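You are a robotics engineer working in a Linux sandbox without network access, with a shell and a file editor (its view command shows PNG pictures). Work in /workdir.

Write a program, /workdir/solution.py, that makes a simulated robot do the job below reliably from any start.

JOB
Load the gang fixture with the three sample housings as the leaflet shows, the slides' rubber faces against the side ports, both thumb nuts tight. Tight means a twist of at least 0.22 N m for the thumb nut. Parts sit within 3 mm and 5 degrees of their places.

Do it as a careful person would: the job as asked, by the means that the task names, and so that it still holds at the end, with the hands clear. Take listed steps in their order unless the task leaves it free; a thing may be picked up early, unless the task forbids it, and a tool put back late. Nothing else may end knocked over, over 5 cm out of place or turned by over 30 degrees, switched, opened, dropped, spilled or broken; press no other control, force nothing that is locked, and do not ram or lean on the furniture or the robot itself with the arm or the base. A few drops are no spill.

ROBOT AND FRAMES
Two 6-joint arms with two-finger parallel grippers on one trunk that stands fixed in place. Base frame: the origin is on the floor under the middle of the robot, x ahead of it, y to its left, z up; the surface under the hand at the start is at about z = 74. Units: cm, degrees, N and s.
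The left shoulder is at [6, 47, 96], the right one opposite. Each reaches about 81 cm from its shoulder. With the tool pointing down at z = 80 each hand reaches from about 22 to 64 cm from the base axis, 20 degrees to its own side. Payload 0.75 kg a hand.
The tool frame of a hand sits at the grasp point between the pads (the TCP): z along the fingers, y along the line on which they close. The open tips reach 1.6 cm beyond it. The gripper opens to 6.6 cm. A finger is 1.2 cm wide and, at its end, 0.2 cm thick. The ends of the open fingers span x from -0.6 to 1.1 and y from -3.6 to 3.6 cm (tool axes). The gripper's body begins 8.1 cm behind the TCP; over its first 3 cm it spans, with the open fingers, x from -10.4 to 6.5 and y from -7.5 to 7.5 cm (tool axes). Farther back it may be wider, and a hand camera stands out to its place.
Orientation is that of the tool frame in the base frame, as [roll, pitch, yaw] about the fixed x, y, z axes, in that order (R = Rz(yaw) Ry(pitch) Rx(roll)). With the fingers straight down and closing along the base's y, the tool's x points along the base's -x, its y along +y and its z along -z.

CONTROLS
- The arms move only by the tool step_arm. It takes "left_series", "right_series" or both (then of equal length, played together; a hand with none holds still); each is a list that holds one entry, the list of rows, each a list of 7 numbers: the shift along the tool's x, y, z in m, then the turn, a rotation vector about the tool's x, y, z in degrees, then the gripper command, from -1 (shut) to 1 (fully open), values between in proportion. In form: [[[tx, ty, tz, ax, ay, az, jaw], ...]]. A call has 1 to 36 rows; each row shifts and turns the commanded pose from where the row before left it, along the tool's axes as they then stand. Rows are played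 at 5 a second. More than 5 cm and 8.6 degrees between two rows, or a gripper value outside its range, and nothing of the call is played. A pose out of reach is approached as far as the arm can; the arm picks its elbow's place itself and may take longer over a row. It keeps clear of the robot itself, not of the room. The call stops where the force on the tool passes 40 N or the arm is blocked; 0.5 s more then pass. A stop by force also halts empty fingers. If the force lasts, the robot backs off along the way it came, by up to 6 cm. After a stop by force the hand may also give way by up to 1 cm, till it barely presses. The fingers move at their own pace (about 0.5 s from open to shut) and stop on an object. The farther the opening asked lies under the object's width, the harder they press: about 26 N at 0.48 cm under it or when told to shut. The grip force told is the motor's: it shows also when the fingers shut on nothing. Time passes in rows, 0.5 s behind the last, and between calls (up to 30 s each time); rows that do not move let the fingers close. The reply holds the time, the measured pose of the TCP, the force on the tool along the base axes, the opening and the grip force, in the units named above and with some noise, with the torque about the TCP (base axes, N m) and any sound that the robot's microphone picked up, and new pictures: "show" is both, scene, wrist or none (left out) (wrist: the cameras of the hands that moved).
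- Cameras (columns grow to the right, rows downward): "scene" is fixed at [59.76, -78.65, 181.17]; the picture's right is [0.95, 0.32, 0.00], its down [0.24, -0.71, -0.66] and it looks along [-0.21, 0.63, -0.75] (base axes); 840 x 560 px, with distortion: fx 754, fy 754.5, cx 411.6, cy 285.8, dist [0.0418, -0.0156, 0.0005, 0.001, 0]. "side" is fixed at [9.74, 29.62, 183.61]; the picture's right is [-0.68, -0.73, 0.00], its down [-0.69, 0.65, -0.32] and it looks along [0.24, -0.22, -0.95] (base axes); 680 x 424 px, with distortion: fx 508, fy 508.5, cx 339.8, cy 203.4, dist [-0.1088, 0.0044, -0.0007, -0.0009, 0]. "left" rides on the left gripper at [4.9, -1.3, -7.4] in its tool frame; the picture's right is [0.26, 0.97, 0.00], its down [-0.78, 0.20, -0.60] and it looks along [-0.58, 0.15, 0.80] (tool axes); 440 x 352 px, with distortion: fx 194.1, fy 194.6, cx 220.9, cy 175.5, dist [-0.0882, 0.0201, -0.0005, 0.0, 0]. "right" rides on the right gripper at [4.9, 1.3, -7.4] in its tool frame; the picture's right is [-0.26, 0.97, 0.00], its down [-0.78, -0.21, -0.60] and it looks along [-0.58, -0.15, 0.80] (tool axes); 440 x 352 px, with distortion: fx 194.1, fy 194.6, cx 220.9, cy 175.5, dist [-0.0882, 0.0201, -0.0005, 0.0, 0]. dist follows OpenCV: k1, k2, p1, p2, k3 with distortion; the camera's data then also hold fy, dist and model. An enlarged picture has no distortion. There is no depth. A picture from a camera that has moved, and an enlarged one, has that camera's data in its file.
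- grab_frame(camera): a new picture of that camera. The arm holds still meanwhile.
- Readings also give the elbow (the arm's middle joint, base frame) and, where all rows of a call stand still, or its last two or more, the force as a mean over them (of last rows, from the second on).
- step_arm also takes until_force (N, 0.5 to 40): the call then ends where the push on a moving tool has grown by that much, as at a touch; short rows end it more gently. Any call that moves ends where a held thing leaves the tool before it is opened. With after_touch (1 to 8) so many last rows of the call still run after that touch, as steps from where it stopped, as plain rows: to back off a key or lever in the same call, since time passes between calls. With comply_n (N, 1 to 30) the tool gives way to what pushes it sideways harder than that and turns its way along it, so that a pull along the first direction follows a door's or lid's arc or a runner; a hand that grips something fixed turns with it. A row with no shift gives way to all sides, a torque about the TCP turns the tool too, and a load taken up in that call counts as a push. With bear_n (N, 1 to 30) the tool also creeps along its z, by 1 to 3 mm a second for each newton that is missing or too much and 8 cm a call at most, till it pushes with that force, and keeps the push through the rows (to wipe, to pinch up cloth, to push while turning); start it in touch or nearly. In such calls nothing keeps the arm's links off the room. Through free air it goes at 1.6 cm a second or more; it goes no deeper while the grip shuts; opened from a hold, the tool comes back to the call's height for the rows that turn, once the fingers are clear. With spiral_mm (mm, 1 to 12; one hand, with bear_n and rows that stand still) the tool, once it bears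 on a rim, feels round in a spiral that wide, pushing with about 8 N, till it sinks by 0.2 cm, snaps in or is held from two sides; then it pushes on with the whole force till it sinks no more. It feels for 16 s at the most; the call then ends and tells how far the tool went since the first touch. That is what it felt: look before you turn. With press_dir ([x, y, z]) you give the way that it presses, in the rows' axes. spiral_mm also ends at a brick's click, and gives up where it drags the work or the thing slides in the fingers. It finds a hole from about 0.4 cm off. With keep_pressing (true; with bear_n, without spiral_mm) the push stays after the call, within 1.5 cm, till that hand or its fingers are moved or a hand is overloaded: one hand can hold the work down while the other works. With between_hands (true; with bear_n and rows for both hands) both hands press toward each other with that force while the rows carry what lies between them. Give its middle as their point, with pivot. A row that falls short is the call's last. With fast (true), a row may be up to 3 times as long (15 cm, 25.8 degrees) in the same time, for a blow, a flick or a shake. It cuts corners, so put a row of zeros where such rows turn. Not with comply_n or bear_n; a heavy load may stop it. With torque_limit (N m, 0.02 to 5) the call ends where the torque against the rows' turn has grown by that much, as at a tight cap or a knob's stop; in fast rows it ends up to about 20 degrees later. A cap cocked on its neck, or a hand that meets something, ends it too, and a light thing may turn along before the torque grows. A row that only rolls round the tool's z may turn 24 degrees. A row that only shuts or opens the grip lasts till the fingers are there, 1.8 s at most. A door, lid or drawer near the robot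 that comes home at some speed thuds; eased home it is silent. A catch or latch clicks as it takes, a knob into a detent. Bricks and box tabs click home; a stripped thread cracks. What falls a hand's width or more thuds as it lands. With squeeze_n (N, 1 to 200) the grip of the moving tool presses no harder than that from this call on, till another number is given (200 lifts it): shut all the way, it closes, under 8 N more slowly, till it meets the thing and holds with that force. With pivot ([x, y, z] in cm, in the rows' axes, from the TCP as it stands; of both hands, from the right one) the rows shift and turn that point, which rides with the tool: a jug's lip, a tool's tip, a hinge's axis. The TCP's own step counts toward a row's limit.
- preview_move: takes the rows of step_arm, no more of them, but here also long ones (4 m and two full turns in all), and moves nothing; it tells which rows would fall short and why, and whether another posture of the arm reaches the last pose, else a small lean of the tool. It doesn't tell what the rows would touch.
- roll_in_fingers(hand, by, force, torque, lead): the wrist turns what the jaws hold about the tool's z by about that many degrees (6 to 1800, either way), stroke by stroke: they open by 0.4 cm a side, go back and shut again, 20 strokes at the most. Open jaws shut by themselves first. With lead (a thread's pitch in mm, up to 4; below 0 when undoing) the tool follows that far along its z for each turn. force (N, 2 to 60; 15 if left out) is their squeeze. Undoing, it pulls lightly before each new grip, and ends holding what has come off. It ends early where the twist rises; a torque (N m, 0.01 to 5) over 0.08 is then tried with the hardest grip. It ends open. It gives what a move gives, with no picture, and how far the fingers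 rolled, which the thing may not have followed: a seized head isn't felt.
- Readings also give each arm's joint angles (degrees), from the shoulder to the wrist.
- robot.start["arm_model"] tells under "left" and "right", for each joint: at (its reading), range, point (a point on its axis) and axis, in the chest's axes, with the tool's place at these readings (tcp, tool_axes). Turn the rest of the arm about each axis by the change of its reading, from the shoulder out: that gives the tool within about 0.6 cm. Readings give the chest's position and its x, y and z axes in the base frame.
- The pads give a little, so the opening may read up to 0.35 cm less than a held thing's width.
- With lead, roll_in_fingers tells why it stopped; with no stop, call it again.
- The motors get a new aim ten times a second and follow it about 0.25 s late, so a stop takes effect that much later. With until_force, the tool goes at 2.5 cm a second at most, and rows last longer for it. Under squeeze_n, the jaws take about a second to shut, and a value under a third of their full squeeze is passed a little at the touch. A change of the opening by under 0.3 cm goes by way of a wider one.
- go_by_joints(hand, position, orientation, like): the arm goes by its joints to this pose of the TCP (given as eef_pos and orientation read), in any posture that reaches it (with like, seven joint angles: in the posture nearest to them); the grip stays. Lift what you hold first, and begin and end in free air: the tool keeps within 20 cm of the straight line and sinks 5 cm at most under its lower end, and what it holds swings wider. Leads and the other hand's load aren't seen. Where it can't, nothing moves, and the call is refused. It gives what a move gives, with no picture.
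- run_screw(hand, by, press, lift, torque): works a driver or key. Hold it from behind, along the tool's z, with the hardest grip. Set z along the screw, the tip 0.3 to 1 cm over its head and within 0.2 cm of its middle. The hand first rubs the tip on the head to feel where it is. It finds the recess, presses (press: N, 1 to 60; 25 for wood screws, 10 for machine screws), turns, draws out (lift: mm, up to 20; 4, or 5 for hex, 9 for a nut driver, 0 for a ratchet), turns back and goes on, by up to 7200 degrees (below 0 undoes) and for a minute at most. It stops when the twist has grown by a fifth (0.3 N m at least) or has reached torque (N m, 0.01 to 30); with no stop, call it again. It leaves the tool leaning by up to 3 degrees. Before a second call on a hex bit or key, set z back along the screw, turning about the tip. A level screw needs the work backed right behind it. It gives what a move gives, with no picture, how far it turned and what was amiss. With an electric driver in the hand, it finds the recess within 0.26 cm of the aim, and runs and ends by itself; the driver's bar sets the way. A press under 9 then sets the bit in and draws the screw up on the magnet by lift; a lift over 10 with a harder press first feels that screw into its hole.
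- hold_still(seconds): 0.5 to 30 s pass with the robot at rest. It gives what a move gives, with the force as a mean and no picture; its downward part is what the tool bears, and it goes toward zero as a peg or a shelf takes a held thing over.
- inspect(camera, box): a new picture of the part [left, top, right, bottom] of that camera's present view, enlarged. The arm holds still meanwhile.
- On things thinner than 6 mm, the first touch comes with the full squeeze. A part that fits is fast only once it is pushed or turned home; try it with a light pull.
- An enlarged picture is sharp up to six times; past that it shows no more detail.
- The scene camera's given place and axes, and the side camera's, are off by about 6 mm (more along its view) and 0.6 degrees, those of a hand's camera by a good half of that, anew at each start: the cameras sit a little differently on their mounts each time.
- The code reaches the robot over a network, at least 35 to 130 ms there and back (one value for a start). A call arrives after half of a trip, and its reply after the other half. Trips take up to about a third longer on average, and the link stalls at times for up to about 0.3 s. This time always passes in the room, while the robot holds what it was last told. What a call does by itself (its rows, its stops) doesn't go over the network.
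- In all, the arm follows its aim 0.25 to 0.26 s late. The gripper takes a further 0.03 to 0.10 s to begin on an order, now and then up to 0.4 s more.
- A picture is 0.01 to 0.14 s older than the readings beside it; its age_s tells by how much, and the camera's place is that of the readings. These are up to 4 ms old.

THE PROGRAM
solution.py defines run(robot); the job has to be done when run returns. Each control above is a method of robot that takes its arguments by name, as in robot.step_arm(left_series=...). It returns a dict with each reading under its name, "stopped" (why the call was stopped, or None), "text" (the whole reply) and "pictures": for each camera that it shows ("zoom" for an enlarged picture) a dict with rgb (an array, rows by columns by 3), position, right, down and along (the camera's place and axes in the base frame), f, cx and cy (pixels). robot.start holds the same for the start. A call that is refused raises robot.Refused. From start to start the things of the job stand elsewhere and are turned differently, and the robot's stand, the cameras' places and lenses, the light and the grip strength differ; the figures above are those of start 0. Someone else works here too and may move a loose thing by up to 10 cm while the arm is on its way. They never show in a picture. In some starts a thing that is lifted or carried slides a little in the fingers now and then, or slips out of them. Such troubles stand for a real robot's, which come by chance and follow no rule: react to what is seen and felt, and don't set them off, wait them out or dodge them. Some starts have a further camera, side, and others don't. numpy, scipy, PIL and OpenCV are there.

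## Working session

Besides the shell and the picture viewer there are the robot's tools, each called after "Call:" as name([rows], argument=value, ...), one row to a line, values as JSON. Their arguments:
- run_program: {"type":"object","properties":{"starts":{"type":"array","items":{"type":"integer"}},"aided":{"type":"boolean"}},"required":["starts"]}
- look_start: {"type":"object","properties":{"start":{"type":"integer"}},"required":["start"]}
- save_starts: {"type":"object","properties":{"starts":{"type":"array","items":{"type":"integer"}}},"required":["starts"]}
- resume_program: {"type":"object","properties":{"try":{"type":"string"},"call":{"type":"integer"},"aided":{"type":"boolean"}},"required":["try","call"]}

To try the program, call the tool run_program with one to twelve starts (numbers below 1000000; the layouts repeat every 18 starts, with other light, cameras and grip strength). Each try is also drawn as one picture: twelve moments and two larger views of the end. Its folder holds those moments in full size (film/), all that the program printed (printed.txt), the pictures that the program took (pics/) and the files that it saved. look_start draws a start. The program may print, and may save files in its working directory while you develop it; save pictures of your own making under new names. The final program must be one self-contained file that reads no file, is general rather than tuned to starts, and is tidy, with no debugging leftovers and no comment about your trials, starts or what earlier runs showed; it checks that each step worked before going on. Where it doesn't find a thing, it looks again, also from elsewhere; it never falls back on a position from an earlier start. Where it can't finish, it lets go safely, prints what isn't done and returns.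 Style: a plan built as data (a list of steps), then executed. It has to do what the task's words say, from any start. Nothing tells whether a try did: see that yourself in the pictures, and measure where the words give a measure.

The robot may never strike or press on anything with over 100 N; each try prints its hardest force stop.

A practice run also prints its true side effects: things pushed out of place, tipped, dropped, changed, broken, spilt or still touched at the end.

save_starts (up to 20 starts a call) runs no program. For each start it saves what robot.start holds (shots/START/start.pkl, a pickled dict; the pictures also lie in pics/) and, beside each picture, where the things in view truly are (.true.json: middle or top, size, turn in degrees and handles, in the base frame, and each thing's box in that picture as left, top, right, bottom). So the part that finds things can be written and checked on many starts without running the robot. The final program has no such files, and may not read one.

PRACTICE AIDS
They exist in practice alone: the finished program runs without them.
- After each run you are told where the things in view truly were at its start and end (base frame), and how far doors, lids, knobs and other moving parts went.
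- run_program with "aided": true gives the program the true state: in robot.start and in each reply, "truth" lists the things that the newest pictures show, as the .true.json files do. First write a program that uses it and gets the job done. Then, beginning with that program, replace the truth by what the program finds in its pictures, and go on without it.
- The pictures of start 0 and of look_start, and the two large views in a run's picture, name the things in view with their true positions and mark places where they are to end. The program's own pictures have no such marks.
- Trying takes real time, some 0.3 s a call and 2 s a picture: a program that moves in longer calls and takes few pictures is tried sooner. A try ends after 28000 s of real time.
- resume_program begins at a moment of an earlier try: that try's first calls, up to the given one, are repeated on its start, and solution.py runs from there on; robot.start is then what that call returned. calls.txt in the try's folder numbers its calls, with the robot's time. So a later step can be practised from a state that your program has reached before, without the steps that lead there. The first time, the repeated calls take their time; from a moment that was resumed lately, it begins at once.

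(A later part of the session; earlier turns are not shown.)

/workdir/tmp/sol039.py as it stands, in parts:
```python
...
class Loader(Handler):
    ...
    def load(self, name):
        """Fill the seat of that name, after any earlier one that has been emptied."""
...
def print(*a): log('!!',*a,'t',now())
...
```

```bash
cd /workdir && cat src/k_job.py xlog.py x11.py build.sh
```

```text
# ---------------------------------------------------------------- the job

ORDER = [HOUSING, SLIDE, SLEEVE, NIPPLE, BAR, NUT]


class Loader(Handler):
    """Does the steps of the job. A step that meets with trouble can be begun again."""

    def __init__(self, robot):
        super().__init__(robot)
        self.robot, self.seats, self.due = robot, fixture_seats(), []

    def loads(self):
        return [hand.load for hand in self.hands if hand.load]

    def easiest(self, things, stops):
        """The easiest carry of one of these things to one of these stops; None if there is none."""
        terrains = [self.terrain([thing]) for thing in things]
        carries = [Carry(hand, thing, stops, terrain) for thing, terrain in zip(things, terrains) for hand in self.hands]
        return min((carry for carry in carries if np.isfinite(carry.cost)), key=lambda carry: carry.cost, default=None)

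    def plan_carry(self, things, goals):
        """The first carry on the easiest way of one of these things to one of the goals."""
        kind, seat = things[0].kind, goals[0].seat
        carry = self.easiest(things, goals)
        if carry and carry.cost < 9 + goals[0].onward:
            return carry
        terrain = self.terrain(things if len(things) == 1 else ())
        spare = [Stop(other.T, other) for other in self.seats.values()
                 if seat and other.kind is kind is not NUT and other is not seat and not other.thing]
        return self.easiest(things, rate_stops(self.hands, kind, goals, spare + table_stops(kind, things, terrain), terrain))

    def move(self, carry):
        log("   carry", carry.hand.side, carry.thing.kind.name, carry.thing.T[:3, 3], "to", carry.stop.seat and carry.stop.seat.name, carry.target[:3, 3], "sweep", carry.stop.sweep, "tilt", round(angle_between(carry.grip.T[:3, 2], -UP)), "yaw", round(heading(carry.grip.T[:3, 1])), "w", carry.grip.width, "cost", float(carry.cost), "t", carry.hand.reply["t"])
        if carry.thing.held is None:
            self.pick(carry)
        self.put(carry)

    def terrain_at_turn(self, thing):
        """What will stand in the way when it is a thing's turn to be loaded."""
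        before = ORDER[:ORDER.index(thing.kind)]
        loaded = sum((seat.kind.shape.bulk.at(seat.T) for seat in self.seats.values() if seat.kind in before), self.room())
        return Terrain(self.bulk([thing] + [other for other in self.things if other.kind in before]) + loaded)

    def set_out(self, thing):
        """Put a thing on the table where it is easy to take to a seat; says whether there is a way to."""
        goals = [Stop(seat.T, seat) for seat in self.seats.values() if seat.kind is thing.kind]
        places = table_stops(thing.kind, [thing], self.terrain([thing]))
        rated = rate_stops(self.hands, thing.kind, goals, places, self.terrain_at_turn(thing))
        carry = self.easiest([thing], rated[len(goals):])
        if carry:
            self.move(carry)
        return bool(carry)

    def rake(self, thing):
        """Push a small thing that no hand can grip to where one can; says whether there is a way to."""
        goals = rake_stops(self.hands, thing, self.terrain([thing])) if thing.kind.size < 5 else []
        slides = [slide for slide in self.all(SLIDE) if not slide.seat] or self.all(SLIDE)
        for _ in range(4):
            carry = self.plan_carry(slides, goals) if goals else None
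            if carry is None:
                return False
            slides, thing.missing = [carry.thing], carry.stop.sweep is not None
            self.move(carry)
            if thing.missing:
                thing.T = shifted(thing.T, carry.stop.sweep)
                self.recover()
                return True
        return False

    def fetch(self, *kinds):
        """Set out, within easy reach, those things that the loaded fixture would be in the way of."""
        things = self.loads() + [thing for kind in kinds for thing in self.all(kind) if thing.held is None]
        for thing in things * 5:
            if thing in things:
                later = self.terrain_at_turn(thing)
                cost = min(stop_costs(hand, thing.kind, thing.kind.grips, [Stop(thing.T)], later).min() for hand in self.hands)
                if thing.held is None and cost < (2.2 if thing.kind is BAR else 5) or self.set_out(thing):
                    things.remove(thing)
                else:
                    self.rake(thing)

    def stand_up(self, slide):
        """Stand a fallen slide on the table, and see where its rubber is."""
        for _ in range(4):
            if slide.held is None and abs(slide.T[2, 2]) > 0.9:
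                return self.look_for_rubber(slide)
            carry = self.plan_carry([slide], [Stop(T) for T in free_places(SLIDE, pose(), self.terrain([slide]), 400)])
            if carry is None:
                break
            self.move(carry)
        raise Trouble("no way to stand a slide up")

    def fill(self, seat):
        """Bring a thing to a seat, or, if none can be gripped, at least within reach."""
        things = self.loads() or [thing for thing in self.all(seat.kind) if not (thing.seat and thing.seat.thing is thing)]
        if things[0].kind is not seat.kind:
            return self.set_out(things[0])
        for thing in things:
            if thing.unsure and thing.kind is SLIDE:
                self.stand_up(thing)
        for _ in range(5):
            carry = self.plan_carry(things, [Stop(seat.T, seat)])
            if carry is None:
                if any(self.rake(thing) for thing in things if thing.held is None):
                    return
                if self.loads():
                    raise Trouble(f"no way to put the {seat.kind.name} down")
                raise min(things, key=lambda thing: thing.T[2, 2]).lost("cannot be gripped where it seems to be")
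            things = [carry.thing]
            self.move(carry)
            if seat.thing:
                return

    def load(self, name):
        """Fill the seat of that name, after any earlier one that has been emptied."""
        self.due.append(self.seats[name])
        for _ in range(6):
            empty = [seat for seat in self.due if not seat.thing]
            if not empty:
                return
            self.fill(empty[0])
        raise Trouble(f"the {name} is not in its seat")

    def tighten(self, name):
        """Turn a nut till it has taken the full torque in a slow stroke."""
        self.load(name)
        nut = self.seats[name].thing
        hand, angle = nut.wrench.hand, 110
        hand.opening = hand.OPEN
        self.hover(hand, nut.wrench.tool, 4.0)
        while (free := self.turn_nut(nut, angle)) or angle > 110:
            angle = 2 * Wrench.SPAN if free else 110
            if nut.wrench.turns > 12:
                raise nut.lost("does not get tight")
        self.leave_nut(nut)
        if nut.wrench.turns < 4:
            raise Trouble(f"the {name} binds")

    def calibrate_hand(self, number):
        self.calibrate(self.hands[number])

    def park(self):
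        for hand in self.hands:
            self.travel_alone(hand, hand.rest)

    def back_off(self, hand):
        """Let go of what is not the hand's load, and rise clear of all things."""
        hand.relax()
        if hand.load and not hand.holds():
            hand.load.T = hand.tool @ hand.load.held
            print(hand.load.lost("has left the fingers"))
            hand.load = None
        if not hand.load and hand.opening == 0:
            hand.set_opening(min(hand.width + PLAY, hand.OPEN))
        gap = self.terrain([hand.load]).gaps(hand.tool, hand.outline(), 1)[0]
        if gap < 1:
            self.rise(hand, hand.tool, min(max(-gap, 1.5), 10))

    def recover(self):
        for hand in self.hands:
            self.back_off(hand)
        for thing in self.things:
            if thing.missing:
                for load in self.loads():
                    self.set_out(load)
                self.search(thing)
                for seat in self.seats.values():
                    off = thing.T[:3, 3] - seat.T[:3, 3]
                    if seat.kind is thing.kind and norm(off[:2]) < 1 and off[2] > -0.5:
                        thing.seat = seat

    def do(self, step, *arguments):
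        """Do a step of the plan, and say whether it worked in the end."""
        for attempt in range(8):
            try:
                if attempt:
                    self.recover()
                step(self, *arguments)
                return True
            except (Trouble, self.robot.Refused) as trouble:
                print(f"{step.__name__}: {trouble}")
        return False

    def give_up(self):
        """Put down what the hands hold, and take them out of the way."""
        for thing in self.loads():
            carry = self.easiest([thing], table_stops(thing.kind, [thing], self.terrain([thing])))
            if carry:
                self.hover(carry.hand, carry.target @ inverse(thing.held), 4.0)
                self.set_down(carry.hand, carry.target)
        self.park()


PLAN = [
    (Loader.calibrate_hand, 0), (Loader.calibrate_hand, 1), (Loader.survey,),
    (Loader.fetch, BAR), (Loader.fetch, SLEEVE, NIPPLE), (Loader.fetch, NUT),
    *[(Loader.load, f"{place} housing") for place in ("right", "middle", "left")],
    *[(Loader.load, f"{place} slide") for place in ("middle", "left", "right")],
    *[(Loader.load, f"{place} sleeve") for place in ("left", "middle", "right")],
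    *[(Loader.load, f"{place} nipple") for place in ("left", "middle", "right")],
    (Loader.load, "bar"), (Loader.load, "right nut"), (Loader.load, "left nut"),
    *[(Loader.tighten, f"{place} nut") for place in ("left", "right", "left", "right")],
    (Loader.park,),
]


def run(robot):
    loader = Loader(robot)
    for number, step in enumerate(PLAN):
        if not loader.do(*step):
            for thing in loader.things:
                thing.missing = False
            loader.do(Loader.give_up)
            print("Not done:", "; ".join(" ".join([step.__name__, *map(str, what)]) for step, *what in PLAN[number:]))
            return
    print("The fixture is loaded and both nuts are tight.")


import pickle, time, builtins, resource
_LOG = open("log.txt", "w")
np.set_printoptions(precision=2, suppress=True, linewidth=200)
def log(*a):
    builtins.print(*[round(x, 2) if isinstance(x, float) else x for x in a], file=_LOG, flush=True)
RECENT, COUNT = [], [0]
_VIEWS = open("views.pkl", "wb")
def flush_views(keep):
    while len(RECENT) > keep:
        v=RECENT.pop(0); d={k:x for k,x in v.__dict__.items() if k not in('hand','blockers','blurred','rgb')}; d['side']=v.hand.side
        d['fitted']=d['fitted'][:3]+((d['fitted'][3].planes.astype('f4'),d['fitted'][3].middles,d['fitted'][3].radii),) if 'fitted' in d else None
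        if d['fitted'] is None: del d['fitted']
        d['jpg']=cv2.imencode('.png',v.rgb)[1]; pickle.dump(d,_VIEWS); _VIEWS.flush()
_snap = Hand.snap
def snap(self, points=None):
    flush_views(0)
    v = _snap(self, points); RECENT.append(v); v.number = COUNT[0]; COUNT[0] += 1; return v
Hand.snap = snap
def dump(b, name, extra=None):
    flush_views(0)
    H={h.side:{k:getattr(h,k) for k in('stand','errors','doubt','mount','nominal','sightings','table_colour','q')} for h in b.hands}
    pickle.dump(dict(views=[],hands=H,extra=extra,things=[(t.kind.name,t.T,t.seat) for t in b.things]),open(name,'wb'))
import os, re, glob, traceback
KINDS={k.name:k for k in list(globals().values()) if isinstance(k,Kind)}
TRUE_NAMES={'sample housing':'housing','blanking slide':'slide','clamp bar':'bar','sealing sleeve':'sleeve','test nipple':'nipple','thumb nut':'nut'}
FIX={**{s:(47,11) for s in(0,2,8,9,13,15,16)},**{s:(57,1) for s in(1,3,7,11,14)},5:(52,6),10:(52,6),4:(47,6),6:(47,21),12:(42,6),17:(42,6)}
def save_state(b,name,step):
    H={h.side:{k:getattr(h,k) for k in('stand','errors','doubt','mount','nominal','sightings','table_colour','sag','slack','aim','command','in_step','opening')} for h in b.hands}
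    W={t.seat.name:(t.wrench.hand.side,t.wrench.tool,t.wrench.turns) for t in b.things if t.wrench and t.seat}
    pickle.dump(dict(hands=H,step=step,views=[],extra=None,t=b.hands[0].reply['t'],wrenches=W,things=[(t.kind.name,t.T,t.seat and t.seat.name) for t in b.things]),open(name,'wb'))
def load_state(b,path,keys=None):
    S=pickle.load(open(path,'rb'))
    for h in b.hands: h.__dict__.update({k:v for k,v in S['hands'][h.side].items() if k!='q'})
    for h in b.hands: h.keep_elbow_within(SHELF_EDGE-5.5)
    b.things=[Thing(KINDS[n],T) for n,T,_ in S['things']]; b.surveyed=True
    for t,(n,T,seat) in zip(b.things,S['things']):
        if seat: t.seat=b.seats[seat]; t.seat.thing=t
        if seat in S.get('wrenches',{}):
            side,tool,turns=S['wrenches'][seat]; t.wrench=Wrench(b.hands[side=='right'],tool); t.wrench.turns=turns; t.grip=NUT.grips[-1]
    return S.get('step',0)
def true_near(b,thing,every=False):
    tr=b.robot.grab_frame(camera='scene').get('truth')
    if not tr: return
    O=np.r_[FIX[b.start%18],74]
    L=sorted([x for x in tr if TRUE_NAMES.get(x['name'])==thing.kind.name],key=lambda x:norm(x['centre']-O-thing.middle))
    for x in L[:3 if every else 1]:
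        log('      TRUTH',thing.kind.name,'centre',np.array(x['centre'])-O,'believed',thing.middle,'foot',round(x['foot_top_z'][0]-74,2),'yaw',x['yaw'],'tilt',x['tilt'])
_move=Loader.move
def move(self,carry):
    try: _move(self,carry)
    except Trouble: true_near(self,carry.thing,True); raise
    true_near(self,carry.thing)
Loader.move=move
_print=builtins.print
def print(*a): log('!!',*a,'t',now())
def now(): return max(h.reply['t'] for h in B.hands)
_search=Loader.search
def search(self,thing):
    try: _search(self,thing)
    finally: true_near(self,thing,True)
Loader.search=search
def run(robot):
    global B
    start=int(re.search(r'start(\d+)',os.getcwd()).group(1)) if 'start' in os.getcwd() else None
    log(os.getcwd())
    B=b=Loader(robot); first=0; b.start=start
    try:
        old=sorted(glob.glob(f'/workdir/runs/*_start{start}/step3.pkl'))[::-1]
        old=[o for o in old if int(o.split('/')[3][:3])>30]+sorted(glob.glob(f'/workdir/runs/017_start{start}/state.pkl'))
        if RESUME: first=load_state(b,RESUME)+SHIFT
        elif old and REUSE:
            keep=[{k:getattr(h,k) for k in('sag','slack','aim','command','in_step','opening')} for h in b.hands]
            load_state(b,old[0]); first=3
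            for h,k in zip(b.hands,keep): h.__dict__.update(k)
        for k,(step,*a) in enumerate(PLAN):
            if k<first or k>=LAST: continue
            log('STEP',k,step.__name__,*a,'t',now(),'cpu',time.process_time(),'MB',resource.getrusage(0).ru_maxrss>>10)
            if k>2: save_state(b,f'step{k}.pkl',k)
            if not b.do(step,*a): _print('FAILED step',k,*a); log('FAILED'); break
        else: _print('DONE'); log('DONE',now())
    except Exception:
        log(traceback.format_exc()); _print(traceback.format_exc()[-300:])
    finally:
        for t in b.things: t.seat=None
        dump(b,'state.pkl')
RESUME=None; LAST=99; SHIFT=0; REUSE=True
#!/bin/sh
# build.sh [extra files] : concatenates src into solution.py
cd /workdir; cat src/*.py "$@" > solution.py
```

```bash
cd /workdir && for s in 1 2 3 5 7 10 11 12 14 17; do echo "== $s: $(grep -a '^STEP' runs/039_start$s/log.txt | tail -1)  calls $(wc -l < runs/039_start$s/calls.txt) pics $(ls runs/039_start$s/pics | wc -l)"; grep -a '^!!' runs/039_start$s/log.txt | cut -c1-110 | head -14; done; du -sh runs; df -h . | tail -1; nproc; free -m
```

```text
== 1: STEP 21 tighten left nut t 1697.4 cpu 476.85 MB 223  calls 1267 pics 598
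!! load: the left hand has met something t 192.7
!! load: a housing is not where it was t 257.0
!! load: the housing has slid in the fingers t 510.0
!! load: a nipple lies the other way round t 1063.6
!! load: a nut is not where it was t 1228.5
!! load: a nut is not on its stud t 1496.2
!! tighten: a nut is not on its stud t 1749.6
!! tighten: the slide has slid in the fingers t 1808.8
!! tighten: a slide is not where it was t 1835.2
!! tighten: a slide is not to be found t 1956.4
!! tighten: a slide is not to be found t 2105.6
!! tighten: a slide is not to be found t 2245.0
!! tighten: a slide is not to be found t 2389.8
!! tighten: a slide is not to be found t 2538.2
== 2: STEP 17 load right nipple t 1424.9 cpu 236.41 MB 327  calls 1460 pics 456
!! fetch: a nipple is not where it was t 44.0
!! load: the slide has slid in the fingers t 611.8
!! load: the slide has slid in the fingers t 751.1
!! load: the slide has slid in the fingers t 849.9
!! load: the slide has slid in the fingers t 979.1
!! load: the slide has slid in the fingers t 1105.2
!! load: a nipple lies the other way round t 1444.0
!! load: a slide is not where it was t 1576.0
!! load: a slide cannot be gripped where it seems to be t 1603.2
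!! load: a slide cannot be gripped where it seems to be t 1627.1
!! load: the slide has slid in the fingers t 1765.7
!! load: the left slide does not go in t 2035.5
!! load: the slide has slid in the fingers t 2046.7
!! load: the left slide does not go in t 2305.4
== 3: STEP 15 load left nipple t 694.1 cpu 116.33 MB 204  calls 853 pics 502
!! load: the left arm was stopped: stopped in row 1 (left hand): the held thing left the tool; the commanded p
!! a housing has left the fingers t 51.5
!! load: the left arm was stopped: stopped in row 7 (left hand): the held thing left the tool; the commanded p
!! a nipple has left the fingers t 758.5
!! load: a nipple is not to be found t 895.8
!! load: a nipple is not to be found t 1067.5
!! load: a nipple is not to be found t 1233.6
!! load: a nipple is not to be found t 1401.9
!! load: a nipple is not to be found t 1578.9
!! load: a nipple is not to be found t 1740.2
!! load: a nipple is not to be found t 1907.2
== 5: STEP 17 load right nipple t 1189.2 cpu 358.59 MB 279  calls 666 pics 292
!! fetch: the right arm was stopped: stopped in row 7 (right hand): the force on the tool passed its limit at 
!! fetch: the slide has slid in the fingers t 186.1
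!! load: the left arm was stopped: stopped in row 4 (left hand): the held thing left the tool; the commanded p
!! a housing has left the fingers t 421.8
!! load: the right arm was stopped: stopped in row 4 (right hand): the held thing left the tool; the commanded
!! a slide has left the fingers t 621.9
!! load: a nipple is not where it was t 1057.1
!! load: a nipple cannot be gripped where it seems to be t 1189.2
!! load: a nipple cannot be gripped where it seems to be t 1207.0
!! load: a nipple cannot be gripped where it seems to be t 1220.7
!! load: a nipple cannot be gripped where it seems to be t 1235.9
!! load: a nipple cannot be gripped where it seems to be t 1250.2
!! load: a nipple cannot be gripped where it seems to be t 1266.5
!! load: a nipple cannot be gripped where it seems to be t 1282.3
== 7: STEP 7 load middle housing t 124.0 cpu 29.03 MB 142  calls 195 pics 126
!! load: the left arm was stopped: stopped in row 9 (left hand): the held thing left the tool; the commanded p
!! a housing has left the fingers t 146.8
!! load: the left arm was stopped: stopped in row 8 (left hand): the held thing left the tool; the commanded p
!! a housing has left the fingers t 214.1
!! load: a housing cannot be gripped where it seems to be t 224.7
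!! load: a housing cannot be gripped where it seems to be t 279.4
!! load: a housing cannot be gripped where it seems to be t 342.9
!! load: a housing cannot be gripped where it seems to be t 387.2
!! load: a housing cannot be gripped where it seems to be t 398.6
!! load: a housing cannot be gripped where it seems to be t 454.4
== 10: STEP 11 load right slide t 1604.5 cpu 806.16 MB 322  calls 737 pics 360
!! fetch: the slide has slid in the fingers t 79.7
!! fetch: the slide has slid in the fingers t 159.0
!! fetch: the slide has slid in the fingers t 236.5
!! load: the slide has slid in the fingers t 653.8
!! load: a slide is not where it was t 766.9
!! load: a slide is not to be found t 950.1
!! load: a slide is not to be found t 1167.8
!! load: a slide was missed t 1625.0
!! load: no way to stand a slide up t 1659.8
!! load: no way to stand a slide up t 1678.9
!! load: no way to stand a slide up t 1691.0
!! load: no way to stand a slide up t 1703.1
!! load: no way to stand a slide up t 1716.5
!! load: no way to stand a slide up t 1732.0
== 11: STEP 25 park t 2221.5 cpu 469.2 MB 333  calls 1219 pics 362
!! load: the left arm was stopped: stopped in row 7 (left hand): the held thing left the tool; the commanded p
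!! a housing has left the fingers t 229.2
!! load: the slide has slid in the fingers t 624.1
!! load: a slide is not where it was t 650.4
!! load: the slide has slid in the fingers t 698.8
!! load: the right slide does not go in t 1234.3
== 12: STEP 9 load middle slide t 133.7 cpu 27.52 MB 144  calls 263 pics 112
!! load: the slide has slid in the fingers t 208.5
!! load: the slide has slid in the fingers t 272.0
!! load: the slide has slid in the fingers t 315.0
!! load: the slide has slid in the fingers t 329.6
!! load: the right hand has met something t 351.1
!! load: the right hand has met something t 367.8
!! load: the right hand has met something t 383.8
!! load: the right hand has met something t 399.8
== 14: STEP 25 park t 1433.8 cpu 201.34 MB 205  calls 831 pics 244
!! load: the right arm was stopped: stopped in row 8 (right hand): the held thing left the tool; the commanded
!! a nipple has left the fingers t 752.6
== 17: STEP 25 park t 1273.1 cpu 169.5 MB 200  calls 691 pics 202
!! load: a nipple lies the other way round t 679.6
3.2G	runs
/dev/vda        252G  5.1G   77G   7% /
2
               total        used        free      shared  buff/cache   available
Mem:            3984         288        3782          13          76        3696
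Swap:              0           0           0
```

```bash
cd /workdir && cat t48.py t49.py t51.py dev.py lg.sh show.py resume.sh
```

```text
# replay locate() on saved views: t48.py KIND RUN...
from dev import *
import sys,re,dev,builtins
kinds=sys.argv[1].split(','); V=int(os.environ.get('V',1)); tot={}
class H: pass
for run in sys.argv[2:]:
    b=restore(run,cls=Loader); old={}; b.expose=lambda vs,w=():vs
    for l in open(f'runs/{run}/log.txt',errors='ignore'):
        m=re.match(r'\s+look (\d+) (.+) (\d) \[(.*)\] (\S+) (\d+)',l)
        if m: old.setdefault((int(m[1]),m[2]),[]).append((float(m[5]),int(m[6])))
    for v in b.views:
        if not hasattr(v,'fitted') or v.fitted[0] not in kinds: continue
        kind=KINDS[v.fitted[0]]; T0=v.fitted[1]; tool=v.hand.true_pose(v.q); v.blockers=Bulk.of(*v.fitted[3]); v.hand.q=v.q
        pad=apply(tool,np.array([.3,0,1.1])); held=kind.shape.bulk.at(T0).gaps(pad[None],2)[0]<.5
        put=not held and T0[2,3]>1.5
        t=Thing(kind,T0)
        if held: t.held=pose(); t.grip=H(); t.grip.pad=np.array([.3,0,1.1])
        out=[]; dev.log=lambda *a:out.append(a[4:]); Told=v.fitted[2]
        f=b.locate(t,v,IN_FINGERS if held else ON_FIXTURE if kind is FIXTURE else JUST_PUT if put else ON_TABLE,T0); v.blurred={}
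        o=old.get((v.number,kind.name),[(0,0)]); tot.setdefault((kind.name,'H' if held else 'P' if put else 'T'),[]).append((o[0][0],out[0][1],o[0][1],out[0][2]))
        wide=f is not None and len(out)>1 and f.share==out[1][1] and f.share!=out[0][1]
        ch=displacement(kind,Told,f.T) if f else (9,9)
        if V>1 or V and (ch[0]>.2 or ch[1]>1.5): print(run[4:],v.number,kind.name,'H' if held else 'P' if put else 'T',o[-2:],'->',*[f'{a:.2f} {c} {t.round(1)} {s:.0f} |' for t,a,c,s in out],'WIDE'*int(wide),np.round(ch,1))
for k,x in tot.items():
    x=np.array(x); print(k,len(x),'old',np.percentile(x[:,0],[5,25,50]),'new',np.percentile(x[:,1],[5,25,50]),'counts',np.percentile(x[:,2],[5,50]),np.percentile(x[:,3],[5,50]))
from dev import *
import sys
def loaded(run,name='state.pkl'):
    b=restore(run,name,cls=Loader,views=False); b.surveyed=True
    for h in b.hands: h.keep_elbow_within(SHELF_EDGE-5.5); h.q=h.rest.copy()
    for t in b.things:
        t.seat=None
        for s in b.seats.values():
            if s.kind is t.kind and not s.thing and norm(s.T[:3,3]-t.T[:3,3])<.3: t.seat,s.thing=s,t
    return b
def why(b,t):
    k=t.kind; terr=b.terrain([t]); print(k.name,t.T[:3,3],'z',t.T[:3,2],'x',t.T[:3,0])
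    for h in b.hands:
        tools=(t.T@k.symmetries[:,None]@np.array([g.T for g in k.grips])); up=tools[...,2,2]<-.45
        r=np.full(up.shape,np.inf); r[up]=reach_costs(h,tools[up],np.full((up.sum(),1),.7)); c=grip_costs(h,k,k.grips,[t.T],[.7],terr)[0]
        print('  ',h.side,'upright',up.sum(),'reach',np.isfinite(r).sum(),'free',np.isfinite(c).sum(),[(g,round(angle_between(tools[s,g,:3,2],-UP)),round(c[s,g],1)) for s,g in zip(*np.nonzero(np.isfinite(c)))][:8])
if __name__=='__main__':
    b=loaded(sys.argv[1]); k=KINDS[sys.argv[2]]
    for t in b.all(k):
        if not t.seat: why(b,t)
# slide insertions per grip
import sys,re,glob
for run in sorted(sum([glob.glob(f'runs/{r}_start*') for r in sys.argv[1:]],[])):
    cur=None; out=[]; last=None
    def flush():
        global last
        if cur is not None and last is not None: cur.append(last)
        last=None
    for l in open(run+'/log.txt',errors='ignore'):
        l=re.sub(r'\s+',' ',l).replace('[ ','[')
        if m:=re.match(r' carry (\w)\w+ (\w+) .* to (\w+) (\w+ )?.*tilt (\d+) yaw (\S+) w (\S+)',l):
            flush(); cur=None
            if m[2]=='slide' and m[3]!='None': cur=[f'{m[1]}>{m[3][0]} t{m[5]} y{m[6]} w{m[7]}:']; out.append(cur)
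        elif cur is not None and (m:=re.match(r' insert \S+ \[(\S+) (\S+) (\S+?) ?\]',l)): last=f'{-float(m[3]):.1f}'
        elif cur is not None and l.startswith(' look'): flush()
        elif cur is not None and l.startswith('!!'): flush(); cur.append('!'+l[9:].split()[2]+l[9:].split()[3])
    flush()
    print(run[5:],' | '.join(' '.join(c) for c in out))
import os
os.environ['OMP_NUM_THREADS']=os.environ['OPENBLAS_NUM_THREADS']='1'
from scipy.optimize import least_squares
import glob, pickle, json, time
for f in sorted(glob.glob('/workdir/src/[a-z]_*.py')): exec(compile(open(f).read(),f,'exec'))
from mont import mont
def overlay(view,shape,T,k=1,col=(0,255,0),im=None,gamma=0.6,step=2.):
    if im is None:
        im=(255*(view.rgb/255.)**gamma).astype(np.uint8)[...,::-1].copy()
        im=cv2.resize(im,None,fx=k,fy=k,interpolation=cv2.INTER_CUBIC)
    _,px,_=shape.visible_edges(view,T,step)
    for u in (px+.5)*k-.5:
        im[int(round(u[1]))%im.shape[0],int(round(u[0]))%im.shape[1]]=col
    return im
def load(p): return pickle.load(open(p,'rb'))
np.set_printoptions(precision=2,suppress=True,linewidth=170)
def bundle(make,P,free,items,reaches=(6,4,3,2,2),psig=0.15,step=4.,verbose=True):
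    """items: dicts with view,T,sig ; refines P (dict) and the poses."""
    P=dict(P); P00=dict(P)
    for it in items: it.setdefault('T0',it['T'].copy()); it.setdefault('tw',np.zeros(6))
    for reach in reaches:
        S=make(P); Ss=[make({**P,k:P[k]+1e-5}) for k in free]; n=len(free); N=n+6*len(items)
        blocks=[]
        for i,it in enumerate(items):
            v,T=it['view'],it['T']; eye=apply(inverse(T),v.eye); sp=step*v.pixel_size(apply(T,S.middle))*1.00137
            X,D=S.edges(eye,sp); keep=v.inside(v.project(apply(T,X)),3)
            keep[keep]=~S.bulk.hides(eye,X[keep])&~v.blockers.hides(v.eye,apply(T,X[keep]))
            px=v.project(apply(T,X[keep])); nr=unit(v.project(apply(T,(X+.01*D)[keep]))-px)[:,::-1]*[1,-1]
            J=np.zeros((len(px),n+6))
            for j,Sj in enumerate(Ss):
                Xj=Sj.edges(eye,sp)[0]
                if len(Xj)==len(X): J[:,j]=((v.project(apply(T,Xj[keep]))-px)*nr).sum(1)/1e-5
            for j in range(6): J[:,n+j]=((v.project(apply(twisted(it['T0'],it['tw']+.001*np.eye(6)[j],it['T0'][:3,3]),X[keep]))-px)*nr).sum(1)/.001
            blocks.append((np.r_[:n,n+6*i:n+6*i+6],J,*v.edge_peaks(px,nr,reach+1,1))); v.blurred={}
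            if not len(px): blocks.pop()
        pr=np.r_[np.full(n,psig),np.concatenate([it['sig'] for it in items])]**-2.
        cur=np.r_[[P[k]-P00[k] for k in free],np.concatenate([it['tw'] for it in items])]; d=np.zeros(N)
        for width in np.geomspace(.6*reach,.3*reach,4):
            H=np.diag(pr); g=-pr*cur; sh=[]
            for idx,J,off,st in blocks:
                miss=off-(J@d[idx])[:,None]; W=st*np.exp(-.5*(miss/width)**2); b=np.arange(len(J)),W.argmax(1); w=W[b]/(2*width)**2
                H[np.ix_(idx,idx)]+=J.T@(J*w[:,None]); g[idx]+=J.T@(w*off[b]); sh.append(((abs(miss[b])<1.1)&(st[b]>.33)).mean())
            d=np.linalg.solve(H,g)
        for j,k in enumerate(free): P[k]+=d[j]
        for i,it in enumerate(items): it['tw']=it['tw']+d[n+6*i:n+6*i+6]; it['T']=twisted(it['T0'],it['tw'],it['T0'][:3,3]); it['share']=sh[i]
        if verbose: print(reach,np.mean(sh))
    sd=np.sqrt(np.diag(np.linalg.inv(H)))
    print(', '.join(f'{k}={P[k]:.3f}'+(f'(?{sd[j]:.2f})' if sd[j]>.02 else '') for j,k in enumerate(free)))
    return P
def log(*a): print(*[round(x, 2) if isinstance(x, float) else x for x in a])
KINDS={k.name:k for k in globals().values() if isinstance(k,Kind)}
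class FakeRobot:
    def __init__(s,n=0): s.start=load(f'/workdir/shots/{n}/start.pkl')
    def grab_frame(s,camera): return dict(pictures={camera:s.start['pictures'][camera]})
def restore(run,name='state.pkl',cls=None,views=True):
    S=load(f'/workdir/runs/{run}/{name}'); b=(cls or Bench)(FakeRobot()); H={h.side:h for h in b.hands}
    for k,d in S['hands'].items(): H[k].__dict__.update(d)
    if run.startswith('016'):
        for h in b.hands: h.stand=shifted(h.stand,0.2*UP)
    if os.path.exists(f'/workdir/runs/{run}/views.pkl') and views:
        F=open(f'/workdir/runs/{run}/views.pkl','rb')
        try:
            while 1: d=pickle.load(F); d['rgb']=cv2.imdecode(d.pop('jpg'),1); S['views'].append(d)
        except EOFError: pass
    for d in S['views']:
        v=View.__new__(View); v.__dict__.update(d); v.hand=H[d['side']]; v.blurred={}; v.blockers=Bulk(); b.views.append(v)
    b.things=[Thing(KINDS[n],T) for n,T,_ in S['things']]; b.extra=S['extra']
    return b
FIX={**{s:(47,11) for s in(0,2,8,9,13,15,16)},**{s:(57,1) for s in(1,3,7,11,14)},5:(52,6),10:(52,6),4:(47,6),6:(47,21),12:(42,6),17:(42,6)}
NAMES={'sample housing':(HOUSING,180),'blanking slide':(SLIDE,90),'clamp bar':(BAR,90),'sealing sleeve':(SLEEVE,0),'test nipple':(NIPPLE,0),'thumb nut':(NUT,0)}
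def true_things(s):
    from vis import truth
    out=[]; F=np.r_[FIX[s%18],74]
    for t in truth(s%18):
        if t['name'] in NAMES:
            k,y=NAMES[t['name']]; T=pose(np.r_[t['centre'][:2],t['foot_top_z'][0]]-F,rot_z(t['yaw']+y))
            if t.get('tilt',0)>45: T=pose(np.r_[t['centre'][:2],74]-F,rot_z(t['yaw']+90))@k.rests[1]
            out.append(Thing(k,T))
    return out
LEAF={1:(12.26,-10.27,3),4:(15.13,13,0),6:(21.8,-10.8,0),9:(20.17,-9.88,-3),13:(20.55,-8.08,1),17:(16.3,1.67,8),0:(16.8,5.2,-2),2:(24.6,-.2,0),3:(16.2,6.2,7),5:(20.2,1.8,-15),7:(18.5,-9.9,3),8:(22.1,8.3,-5),10:(20.3,7.4,-3),11:(24.4,.8,0),12:(21,-2.5,11),14:(21.1,4.8,-8),15:(20.1,4,-2),16:(18,11.4,7)}
def true_bench(s,cls=None):
    s%=18
    b=(cls or Bench)(FakeRobot()); b.surveyed=True
    for h in b.hands: h.stand=pose(-np.r_[FIX[s],74]); h.q=h.rest.copy(); h.keep_elbow_within(SHELF_EDGE-5.5)
    TT=true_things(s); sl=np.array([t.T for t in TT if t.kind is SLIDE]); L=LEAF[s]
    for t in TT:
        if t.T[2,2]<.5: t.T=twisted(t.T,np.r_[0,0,0,0,0,180.],t.middle)
    b.things+=TT+[Thing(LEAFLET,pose([*L[:2],0],rot_z(L[2]))),Thing(SLIDE_HOLDER,pose(sl[:,:3,3].mean(0)*[1,1,0],sl[0,:3,:3])),Thing(NIPPLE_HOLDER,pose([-1.4,-32.1,0] if s==4 else [2,-33,0]))]
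    return b
#!/bin/sh
# lg.sh RUN from [to]
sed -n "/STEP $2 /,/STEP ${3:-99} /p" /workdir/runs/$1/log.txt | grep -v "^  File\|^    [a-z~]\|^  *[~^]" | sed 's/raw \[[^]]*\]//; s/  */ /g; s/\[ /[/g; s/ \]/]/g; s/\b0\././g' | cut -c1-${W:-150}
from dev import *
import sys
def show(items,out='tmp/show.png'):
    ims=[]; cache_={}; n=len(items); cols=min(3,n) if n!=4 else 2; k=1.0 if n not in(1,2,4) else 1.45
    for run,num in items:
        if run not in cache_: cache_[run]=restore(run)
        v=cache_[run].views[num]; im=None; kk=k*440/v.size[0]
        if hasattr(v,'fitted'):
            name_,T0,T1=v.fitted[:3]; tool=v.hand.true_pose(v.q); v.blockers=Bulk.of(*v.fitted[3]) if len(v.fitted)>3 else v.hand.fingers(v.width).at(tool)
            im=overlay(v,KINDS[name_].shape,T0,kk,(255,0,255),step=5/kk); im=overlay(v,KINDS[name_].shape,T1,kk,im=im,step=3/kk)
        else: im=cv2.resize((255*(v.rgb/255.)**.6).astype(np.uint8)[...,::-1].copy(),None,fx=kk,fy=kk)
        im=cv2.resize(im,(int(440*k),int(352*k))); cv2.putText(im,f'{run[9:]}:{num}',(5,20),0,.7,(0,255,255),2); ims.append(im)
    while len(ims)%cols: ims.append(0*ims[0])
    cv2.imwrite(out,np.vstack([np.hstack(ims[i:i+cols]) for i in range(0,len(ims),cols)]))
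if __name__=='__main__':
    items=[]
    for a in sys.argv[1:]:
        if 'start' in a: run=a
        else: items.append((run,int(a)))
    show(items)
#!/bin/sh
# resume.sh RUN STEP [LAST] [extra files]: builds a solution that goes on from that step, prints the call
cd /workdir; R=$1; S=$2; L=${3:-99}; shift; shift; shift
./build.sh xlog.py x11.py "$@"; echo "RESUME='/workdir/runs/$R/step$S.pkl'; LAST=$L" >> solution.py
python3 - $R $S <<'P'
import sys,re
R,S=sys.argv[1:]
t=float(re.search(rf'STEP {S} .* t ([\d.]+) cpu',open(f'/workdir/runs/{R}/log.txt').read()).group(1))
L=[l.split() for l in open(f'/workdir/runs/{R}/calls.txt')]
k=[l for l in L if float(l[1])<=t+.051 and l[3]=='step_arm'][-1]; print('call',k)
P
```

```bash
cd /workdir && python3 t51.py 039 034 | cut -c1-420; python3 - <<'E'
import json,glob
f=sorted(glob.glob('/workdir/shots/1/pics/*scene*.true.json'))[0]
d=json.load(open(f))
L=d if isinstance(d,list) else d.get('things',d)
for x in L:
    if 'slide' in x['name']: print(x)
E
```

```text
034_start1 l>m t53 y74 w4.5: 2.1 2.3 2.5 3.8 2.5 8.7 8.7 !slidedoes | l>m t53 y70 w4.5: !hasslid | l>m t53 y70 w4.5: 2.2 2.5 2.5 3.1 5.6 8.7 !armwas !leftthe !isnot !armwas !isnot | l>m t53 y70 w4.5: 0.6 | l>l t42 y90 w4.38: -0.1 !tobring !tobring !tobring !tobring !tobring !tobring !tobring !tobring
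034_start10 l>m t36 y90 w4.38: 0.0 | l>l t48 y0 w1.2: -0.1 | r>r t42 y99 w4.5: 2.7 0.1
034_start12 
034_start13 l>m t16 y90 w4.38: 0.1 | l>l t0 y90 w4.38: -0.1 | r>r t48 y0 w1.2: !hasslid | l>r t36 y90 w4.38: 3.9 0.0
034_start14 l>m t53 y74 w4.5: 2.6 0.9 3.8 3.7 1.9 2.6 2.7 !slidedoes | l>m t53 y70 w4.5: 0.1 | l>l t42 y90 w4.38: 2.5 2.6 2.6 -0.0 | r>r t45 y90 w4.38: 0.3
034_start3 l>m t53 y74 w4.5: 0.1 | l>l t36 y90 w4.38: 9.3 0.4 | r>r t45 y90 w4.38: -0.0
034_start4 l>m t48 y0 w1.2: -0.1 | l>l t8 y90 w4.38: -0.1 | r>r t36 y90 w4.38: -0.0
034_start5 
034_start8 l>m t16 y90 w4.38: -0.1 | l>l t0 y90 w4.38: -0.1 | r>r t42 y106 w4.5: 2.4 !hasslid | r>r t48 y105 w4.5: 0.0
034_start9 l>m t16 y90 w4.38: 0.1 | l>l t0 y90 w4.38: -0.1 | r>r t42 y0 w1.2: -0.0 | l>r t42 y81 w4.5: !hasslid | l>r t36 y82 w4.5: 2.5 2.3 2.1 2.6 2.5 2.6 2.4 !slidedoes | l>r t36 y90 w4.38: 0.0
039_start1 l>m t53 y74 w4.5: 2.5 -0.1 | l>l t42 y90 w4.38: -0.1 | r>r t42 y99 w4.5: 0.4
039_start10 l>m t36 y-90 w4.38: 8.6 8.6 8.6 8.6 8.5 !hasslid | l>l t31 y-90 w4.38: 8.0 7.6 0.2 | l>m t36 y90 w4.38: !isnot !isnot !isnot | l>m t48 y0 w1.2: 0.1 | l>l t23 y90 w4.38: 0.6
039_start11 l>m t53 y70 w4.5: 2.5 8.9 8.9 8.9 8.9 !hasslid | l>m t53 y70 w4.5: 0.4 | l>l t42 y90 w4.38: -0.0 | r>r t42 y99 w4.5: 2.4 1.8 2.4 1.5 1.0 2.6 4.0 !slidedoes | r>r t42 y106 w4.5: 0.0
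039_start12 r>m t42 y0 w1.2: 5.7 5.6 !hasslid | r>m t44 y0 w1.2: 6.1 6.2 6.2 !hasslid | r>m t46 y0 w1.2: 6.7 6.8 !hasslid
039_start14 l>m t53 y74 w4.5: 3.9 0.1 | l>l t42 y90 w4.38: 8.8 -0.1 | r>r t45 y90 w4.38: -0.0
039_start17 r>m t42 y0 w1.2: -0.0 | l>m t23 y90 w4.38: -0.0 | l>l t0 y0 w1.2: 0.1 | r>r t23 y90 w4.38: 0.3
039_start2 l>m t16 y90 w4.38: -0.1 | l>l t8 y0 w1.2: -0.0 | r>r t48 y0 w1.2: 0.2 | l>r t42 y81 w4.5: !hasslid | l>r t34 y83 w4.5: 2.4 2.5 2.5 2.5 !hasslid | l>r t40 y84 w4.5: 2.5 2.5 2.6 !hasslid | l>r t46 y85 w4.5: 2.6 2.5 2.6 2.6 !hasslid | l>r t54 y86 w4.5: 2.7 2.7 2.7 2.7 !hasslid | l>r t36 y90 w4.38: -0.0 | l>l t8 y0 w1.2: 0.1 | l>l t8 y90 w4.38: !isnot !cannotbe !cannotbe | l>l t0 y90 w4.38: 1.8 1.5 4.2 1.7 1.8
039_start3 l>m t53 y74 w4.5: 0.1 | l>l t36 y90 w4.38: 3.9 8.9 -0.0 | r>r t45 y90 w4.38: -0.1
039_start5 l>m t42 y90 w4.38: 0.1 | l>l t23 y90 w4.38: -0.1 | r>r t42 y90 w4.38: 0.1
039_start7 
{'name': 'blanking slide', 'centre': [50.9, -24.2, 79.9], 'size': [4.4, 1.3, 10.6], 'yaw': -95.0, 'tilt': 0, 'foot_top_z': [74.6, 85.2], 'box': [392, 318, 412, 367]}
{'name': 'blanking slide', 'centre': [55.7, -24.6, 79.9], 'size': [4.4, 1.3, 10.6], 'yaw': -95.0, 'tilt': 0, 'foot_top_z': [74.6, 85.2], 'box': [420, 329, 438, 378]}
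{'name': 'blanking slide', 'centre': [60.5, -25.0, 79.9], 'size': [4.4, 1.3, 10.6], 'yaw': -95.0, 'tilt': 0, 'foot_top_z': [74.6, 85.2], 'box': [446, 339, 465, 389]}
{'name': 'slide holder', 'centre': [55.7, -24.6, 75.5], 'size': [6.4, 13.6, 3.0], 'yaw': -95.0, 'tilt': 0, 'foot_top_z': [74.0, 77.0], 'box': [384, 341, 472, 404]}
```

```bash
cd /workdir && W=140 ./lg.sh 039_start11 11 12 | head -150
```

```text
STEP 11 load right slide t 966.3 cpu 349.49 MB 333
 carry right slide [6.84 -26.08 .57] to right slide [6.65 -9. 2.2] sweep None tilt 42 yaw 99 w 4.5 cost 7.98 t 915.3
 look 76 slide 0 [.1 -.04 .04 -.2 -.12 1.4] .64 293 1.59
 look 76 slide 1 [.11 -.05 .05 -.35 -.29 1.62] .65 297 .99
 line up [-.05 .18 -.02]
 width 4.44 4.5 [-.03 .1 -.01]
 look 77 slide 0 [.09 .01 -.01 .75 .01 -.65] .71 227 2.08
 look 77 slide 1 [-.03 -.07 .04 1.31 -.91 .11] .76 250 .69
 look 78 fixture 0 [. . . . . .] .0 0 .0
 look 78 fixture 1 [. . . . . .] .0 0 .0
 short .18 -.4
 line up [-. -.11 .06]
 line up [.12 .09 .24]
 line up [.13 .04 .45]
 line up [.31 .36 1.05]
 line up [-.04 .05 .37]
 insert .9 [-.04 .06 -7.86] [15.9, 14.0, -.8]
 insert .9 [-.09 .07 -7.25] [14.2, 12.4, -.1]
 insert .9 [-.09 -.05 -6.77] [13.2, 12.2, -.9]
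 insert .9 [.03 -.07 -6.01] [13.8, 11.8, -1.3]
 insert .9 [.1 .03 -5.29] [8.8, 7.5, -1.8]
 insert .9 [-. -.2 -4.99] [10.5, 9.7, -1.7]
 trim [.09 -.17 -4.95]
 insert .9 [.06 -.08 -4.05] [15.5, 13.3, -2.5]
 insert .9 [-.46 -.15 -3.84] [13.2, 11.1, -.8]
 trim [-.22 -.06 -3.85]
 insert .9 [-.36 .02 -2.96] [13.9, 11.5, -2.8]
 insert .9 [-.37 -.03 -2.41] [.8, 1.1, 2.7]
 insert .9 [-.52 -.1 -2.35] [-6.6, -5.9, 4.2]
 look 79 slide 0 [-.25 -.05 .04 -.79 .2 .65] .7 227 5.37
 look 79 slide 1 [-.11 -.06 .05 -.45 2.41 .57] .78 251 .34
 look 80 fixture 0 [. . . . . .] .0 0 .0
 look 80 fixture 1 [. . . . . .] .0 0 .0
 line up [.06 .04 -.03]
 insert .9 [-.23 .07 -8.77] [1.1, 1.1, 1.7]
 insert .9 [-.16 -.02 -8.05] [1.7, 1.8, 2.1]
 insert .9 [.04 .04 -7.1] [.1, 2.2, .3]
 insert .9 [-.07 .07 -6.3] [1.9, 2.2, 1.2]
 insert .9 [-.08 .14 -5.65] [2.1, 2.5, 1.6]
 insert .9 [.11 .11 -4.15] [6.0, 4.7, .1]
 insert .9 [-.26 .13 -3.62] [12.0, 11.2, -1.5]
 trim [-.06 -.03 -3.69]
 insert .9 [-.25 .04 -2.77] [4.0, 2.7, 2.5]
 insert .9 [-.21 -.01 -2.17] [-2.8, -4.0, 2.3]
 insert .9 [-.29 -.04 -1.93] [-9.3, -7.2, 2.5]
 insert .9 [-.36 -.03 -1.76] [-10.5, -9.2, 1.3]
 look 81 slide 0 [.03 -.01 -.02 .23 -.11 -.15] .72 230 .32
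 look 81 slide 1 [.02 -.02 -.02 .32 -.36 .67] .77 250 .23
 look 82 fixture 0 [. . . . . .] .0 0 .0
 look 82 fixture 1 [. . . . . .] .0 0 .0
 line up [.09 -.13 .28]
 short .34 -1.4
 line up [.03 -.1 .1]
 line up [.08 .06 .15]
 short .29 -.6
 short .55 .7
 line up [-.16 -.06 -.13]
 line up [.17 .05 .27]
 trim [.04 .04 -9.05]
 insert .9 [-.15 -.27 -8.8] [2.7, 1.6, 1.1]
 trim [-.24 -.08 -8.63]
 insert .9 [-.17 .03 -8.08] [14.6, 13.0, -1.1]
 insert .9 [-.17 -.05 -7.59] [13.6, 12.4, -.9]
 insert .9 [-.15 -.11 -7.16] [-1.6, -1.5, 1.4]
 insert .9 [.17 .33 -5.56] [-12.8, -12.1, -3.2]
 trim [-.02 -.05 -5.95]
 insert .9 [.09 -.09 -4.91] [-1.5, -1.7, .4]
 insert .9 [.11 -.13 -4.16] [3.0, 2.4, 1.8]
 insert .9 [-.3 -. -3.74] [11.9, 11.5, -2.4]
 trim [-.14 -.1 -3.99]
 insert .9 [-.52 .16 -3.37] [11.9, 10.1, -2.6]
 trim [-.17 .17 -3.1]
 insert .9 [-.38 .2 -2.84] [3.3, 1.4, 2.0]
 insert .9 [-.39 .22 -2.39] [-6.1, -6.4, 1.3]
 insert .9 [-.61 .14 -2.36] [-11.3, -12.3, 3.5]
 look 83 slide 0 [-.17 .02 . -1.23 .19 .94] .7 225 6.4
 look 83 slide 1 [.01 . -. -.88 2.74 .87] .77 242 .41
 look 84 fixture 0 [. . . . . .] .0 0 .0
 look 84 fixture 1 [. . . . . .] .0 0 .0
 line up [.06 .22 .13]
 short .41 -1.2
 short .23 -1.4
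 short .19 -1.7
 line up [-.04 .1 -.19]
 line up [.05 .13 .19]
 line up [. .02 -.09]
 insert .9 [-.1 .1 -8.18] [3.8, 2.7, 1.6]
 insert .9 [-.08 .19 -6.8] [5.0, 4.5, .5]
 trim [-.09 .15 -6.72]
 insert .9 [-.09 .15 -5.92] [2.1, -.6, -.1]
 insert .9 [-.05 .01 -5.61] [3.0, 2.9, 1.7]
 insert .9 [.26 .04 -4.33] [-6.5, -6.1, -.5]
 insert .9 [-.1 -.26 -3.73] [11.6, 10.9, -2.7]
 trim [-.03 -.17 -3.81]
 insert .9 [-.16 -.15 -2.78] [1.3, 1.4, 1.5]
 insert .9 [-.31 -.19 -2.15] [2.4, 3.1, 2.1]
 insert .9 [-.27 -.16 -1.66] [-10.8, -8.4, .3]
 insert .9 [-.25 -.17 -1.59] [-11.9, -10.1, 4.0]
 insert 1.3 [-.3 -.18 -1.54] [-9.9, -6.3, 6.0]
 insert 1.7 [-.38 -.26 -1.5] [-3.4, .6, 7.3]
 look 85 slide 0 [-.01 .01 .05 .02 .37 -.07] .73 234 1.0
 look 86 fixture 0 [. . . . . .] .0 0 .0
 look 86 fixture 1 [. . . . . .] .0 0 .0
 line up [.12 .15 .35]
 line up [-.02 .07 .05]
 insert .9 [-.23 .01 -8.34] [1.3, 2.2, 1.3]
 insert .9 [-.06 -.1 -7.41] [.4, .2, .6]
 insert .9 [.07 .11 -6.54] [-2.1, -2.4, 1.5]
 trim [-.12 .06 -6.26]
 insert .9 [-.05 .28 -5.03] [7.2, 6.0, -.9]
 trim [.2 .04 -4.77]
 insert .9 [.15 .01 -4.35] [4.0, 3.1, 1.0]
 insert .9 [-.05 . -3.47] [13.3, 12.5, -4.1]
 insert .9 [-.09 .02 -2.76] [1.6, .6, 1.9]
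 insert .9 [-.24 .06 -2.38] [-9.0, -8.5, 4.2]
 insert .9 [-.15 -.01 -1.59] [-7.2, -6.8, .2]
 insert .9 [-.03 .12 -1.] [-13.5, -11.6, 2.4]
 insert .9 [-.03 .11 -.97] [-13.3, -8.9, 5.8]
 look 87 slide 0 [.15 -.01 -.07 .79 -.23 -.58] .74 234 3.57
 look 88 fixture 0 [. . . . . .] .0 0 .0
 look 88 fixture 1 [. . . . . .] .0 0 .0
 short .22 -.6
 line up [.02 -.06 .13]
 insert .9 [-.01 .05 -8.29] [14.5, 13.1, -1.3]
 insert .9 [-.18 -.1 -7.59] [.5, -.2, 1.7]
 insert .9 [-.26 .02 -7.19] [-.7, -1.4, .9]
 insert .9 [-.13 .03 -6.27] [2.0, .7, 1.0]
 insert .9 [.06 -.04 -5.17] [4.0, 3.9, 1.0]
 insert .9 [.06 -.01 -4.54] [2.2, .7, 2.1]
 insert .9 [-.2 .12 -3.83] [13.6, 11.2, -3.4]
 trim [-.11 -.04 -3.94]
 insert .9 [-.33 -. -2.62] [5.4, 3.3, 4.5]
 insert .9 [-.44 -.09 -2.63] [-.2, -.9, 5.0]
 look 89 slide 0 [-.16 . .01 -1.02 .18 .77] .72 231 4.69
 look 89 slide 1 [-.02 -. .01 -.73 2.56 .38] .77 244 .18
 look 90 fixture 0 [. . . . . .] .0 0 .0
 look 90 fixture 1 [. . . . . .] .0 0 .0
 short .25 -.8
 short .2 1.4
 line up [-.08 -.21 -.05]
 short .17 -1.4
 line up [-.03 -. .12]
 insert .9 [-.16 -.01 -8.29] [14.6, 13.6, -.4]
 insert .9 [-.18 .05 -7.51] [13.8, 12.0, -1.4]
 insert .9 [-.09 -.04 -6.87] [13.3, 12.3, -1.6]
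 insert .9 [-.11 -.02 -6.39] [12.0, 10.7, -1.2]
 insert .9 [.02 .01 -5.5] [15.1, 13.2, -2.7]
 insert .9 [.05 -.15 -4.73] [2.3, 1.4, 1.1]
 insert .9 [.06 -.07 -3.97] [13.9, 12.4, -1.7]
 insert .9 [-.25 -.25 -3.98] [10.5, 10.7, .1]
```

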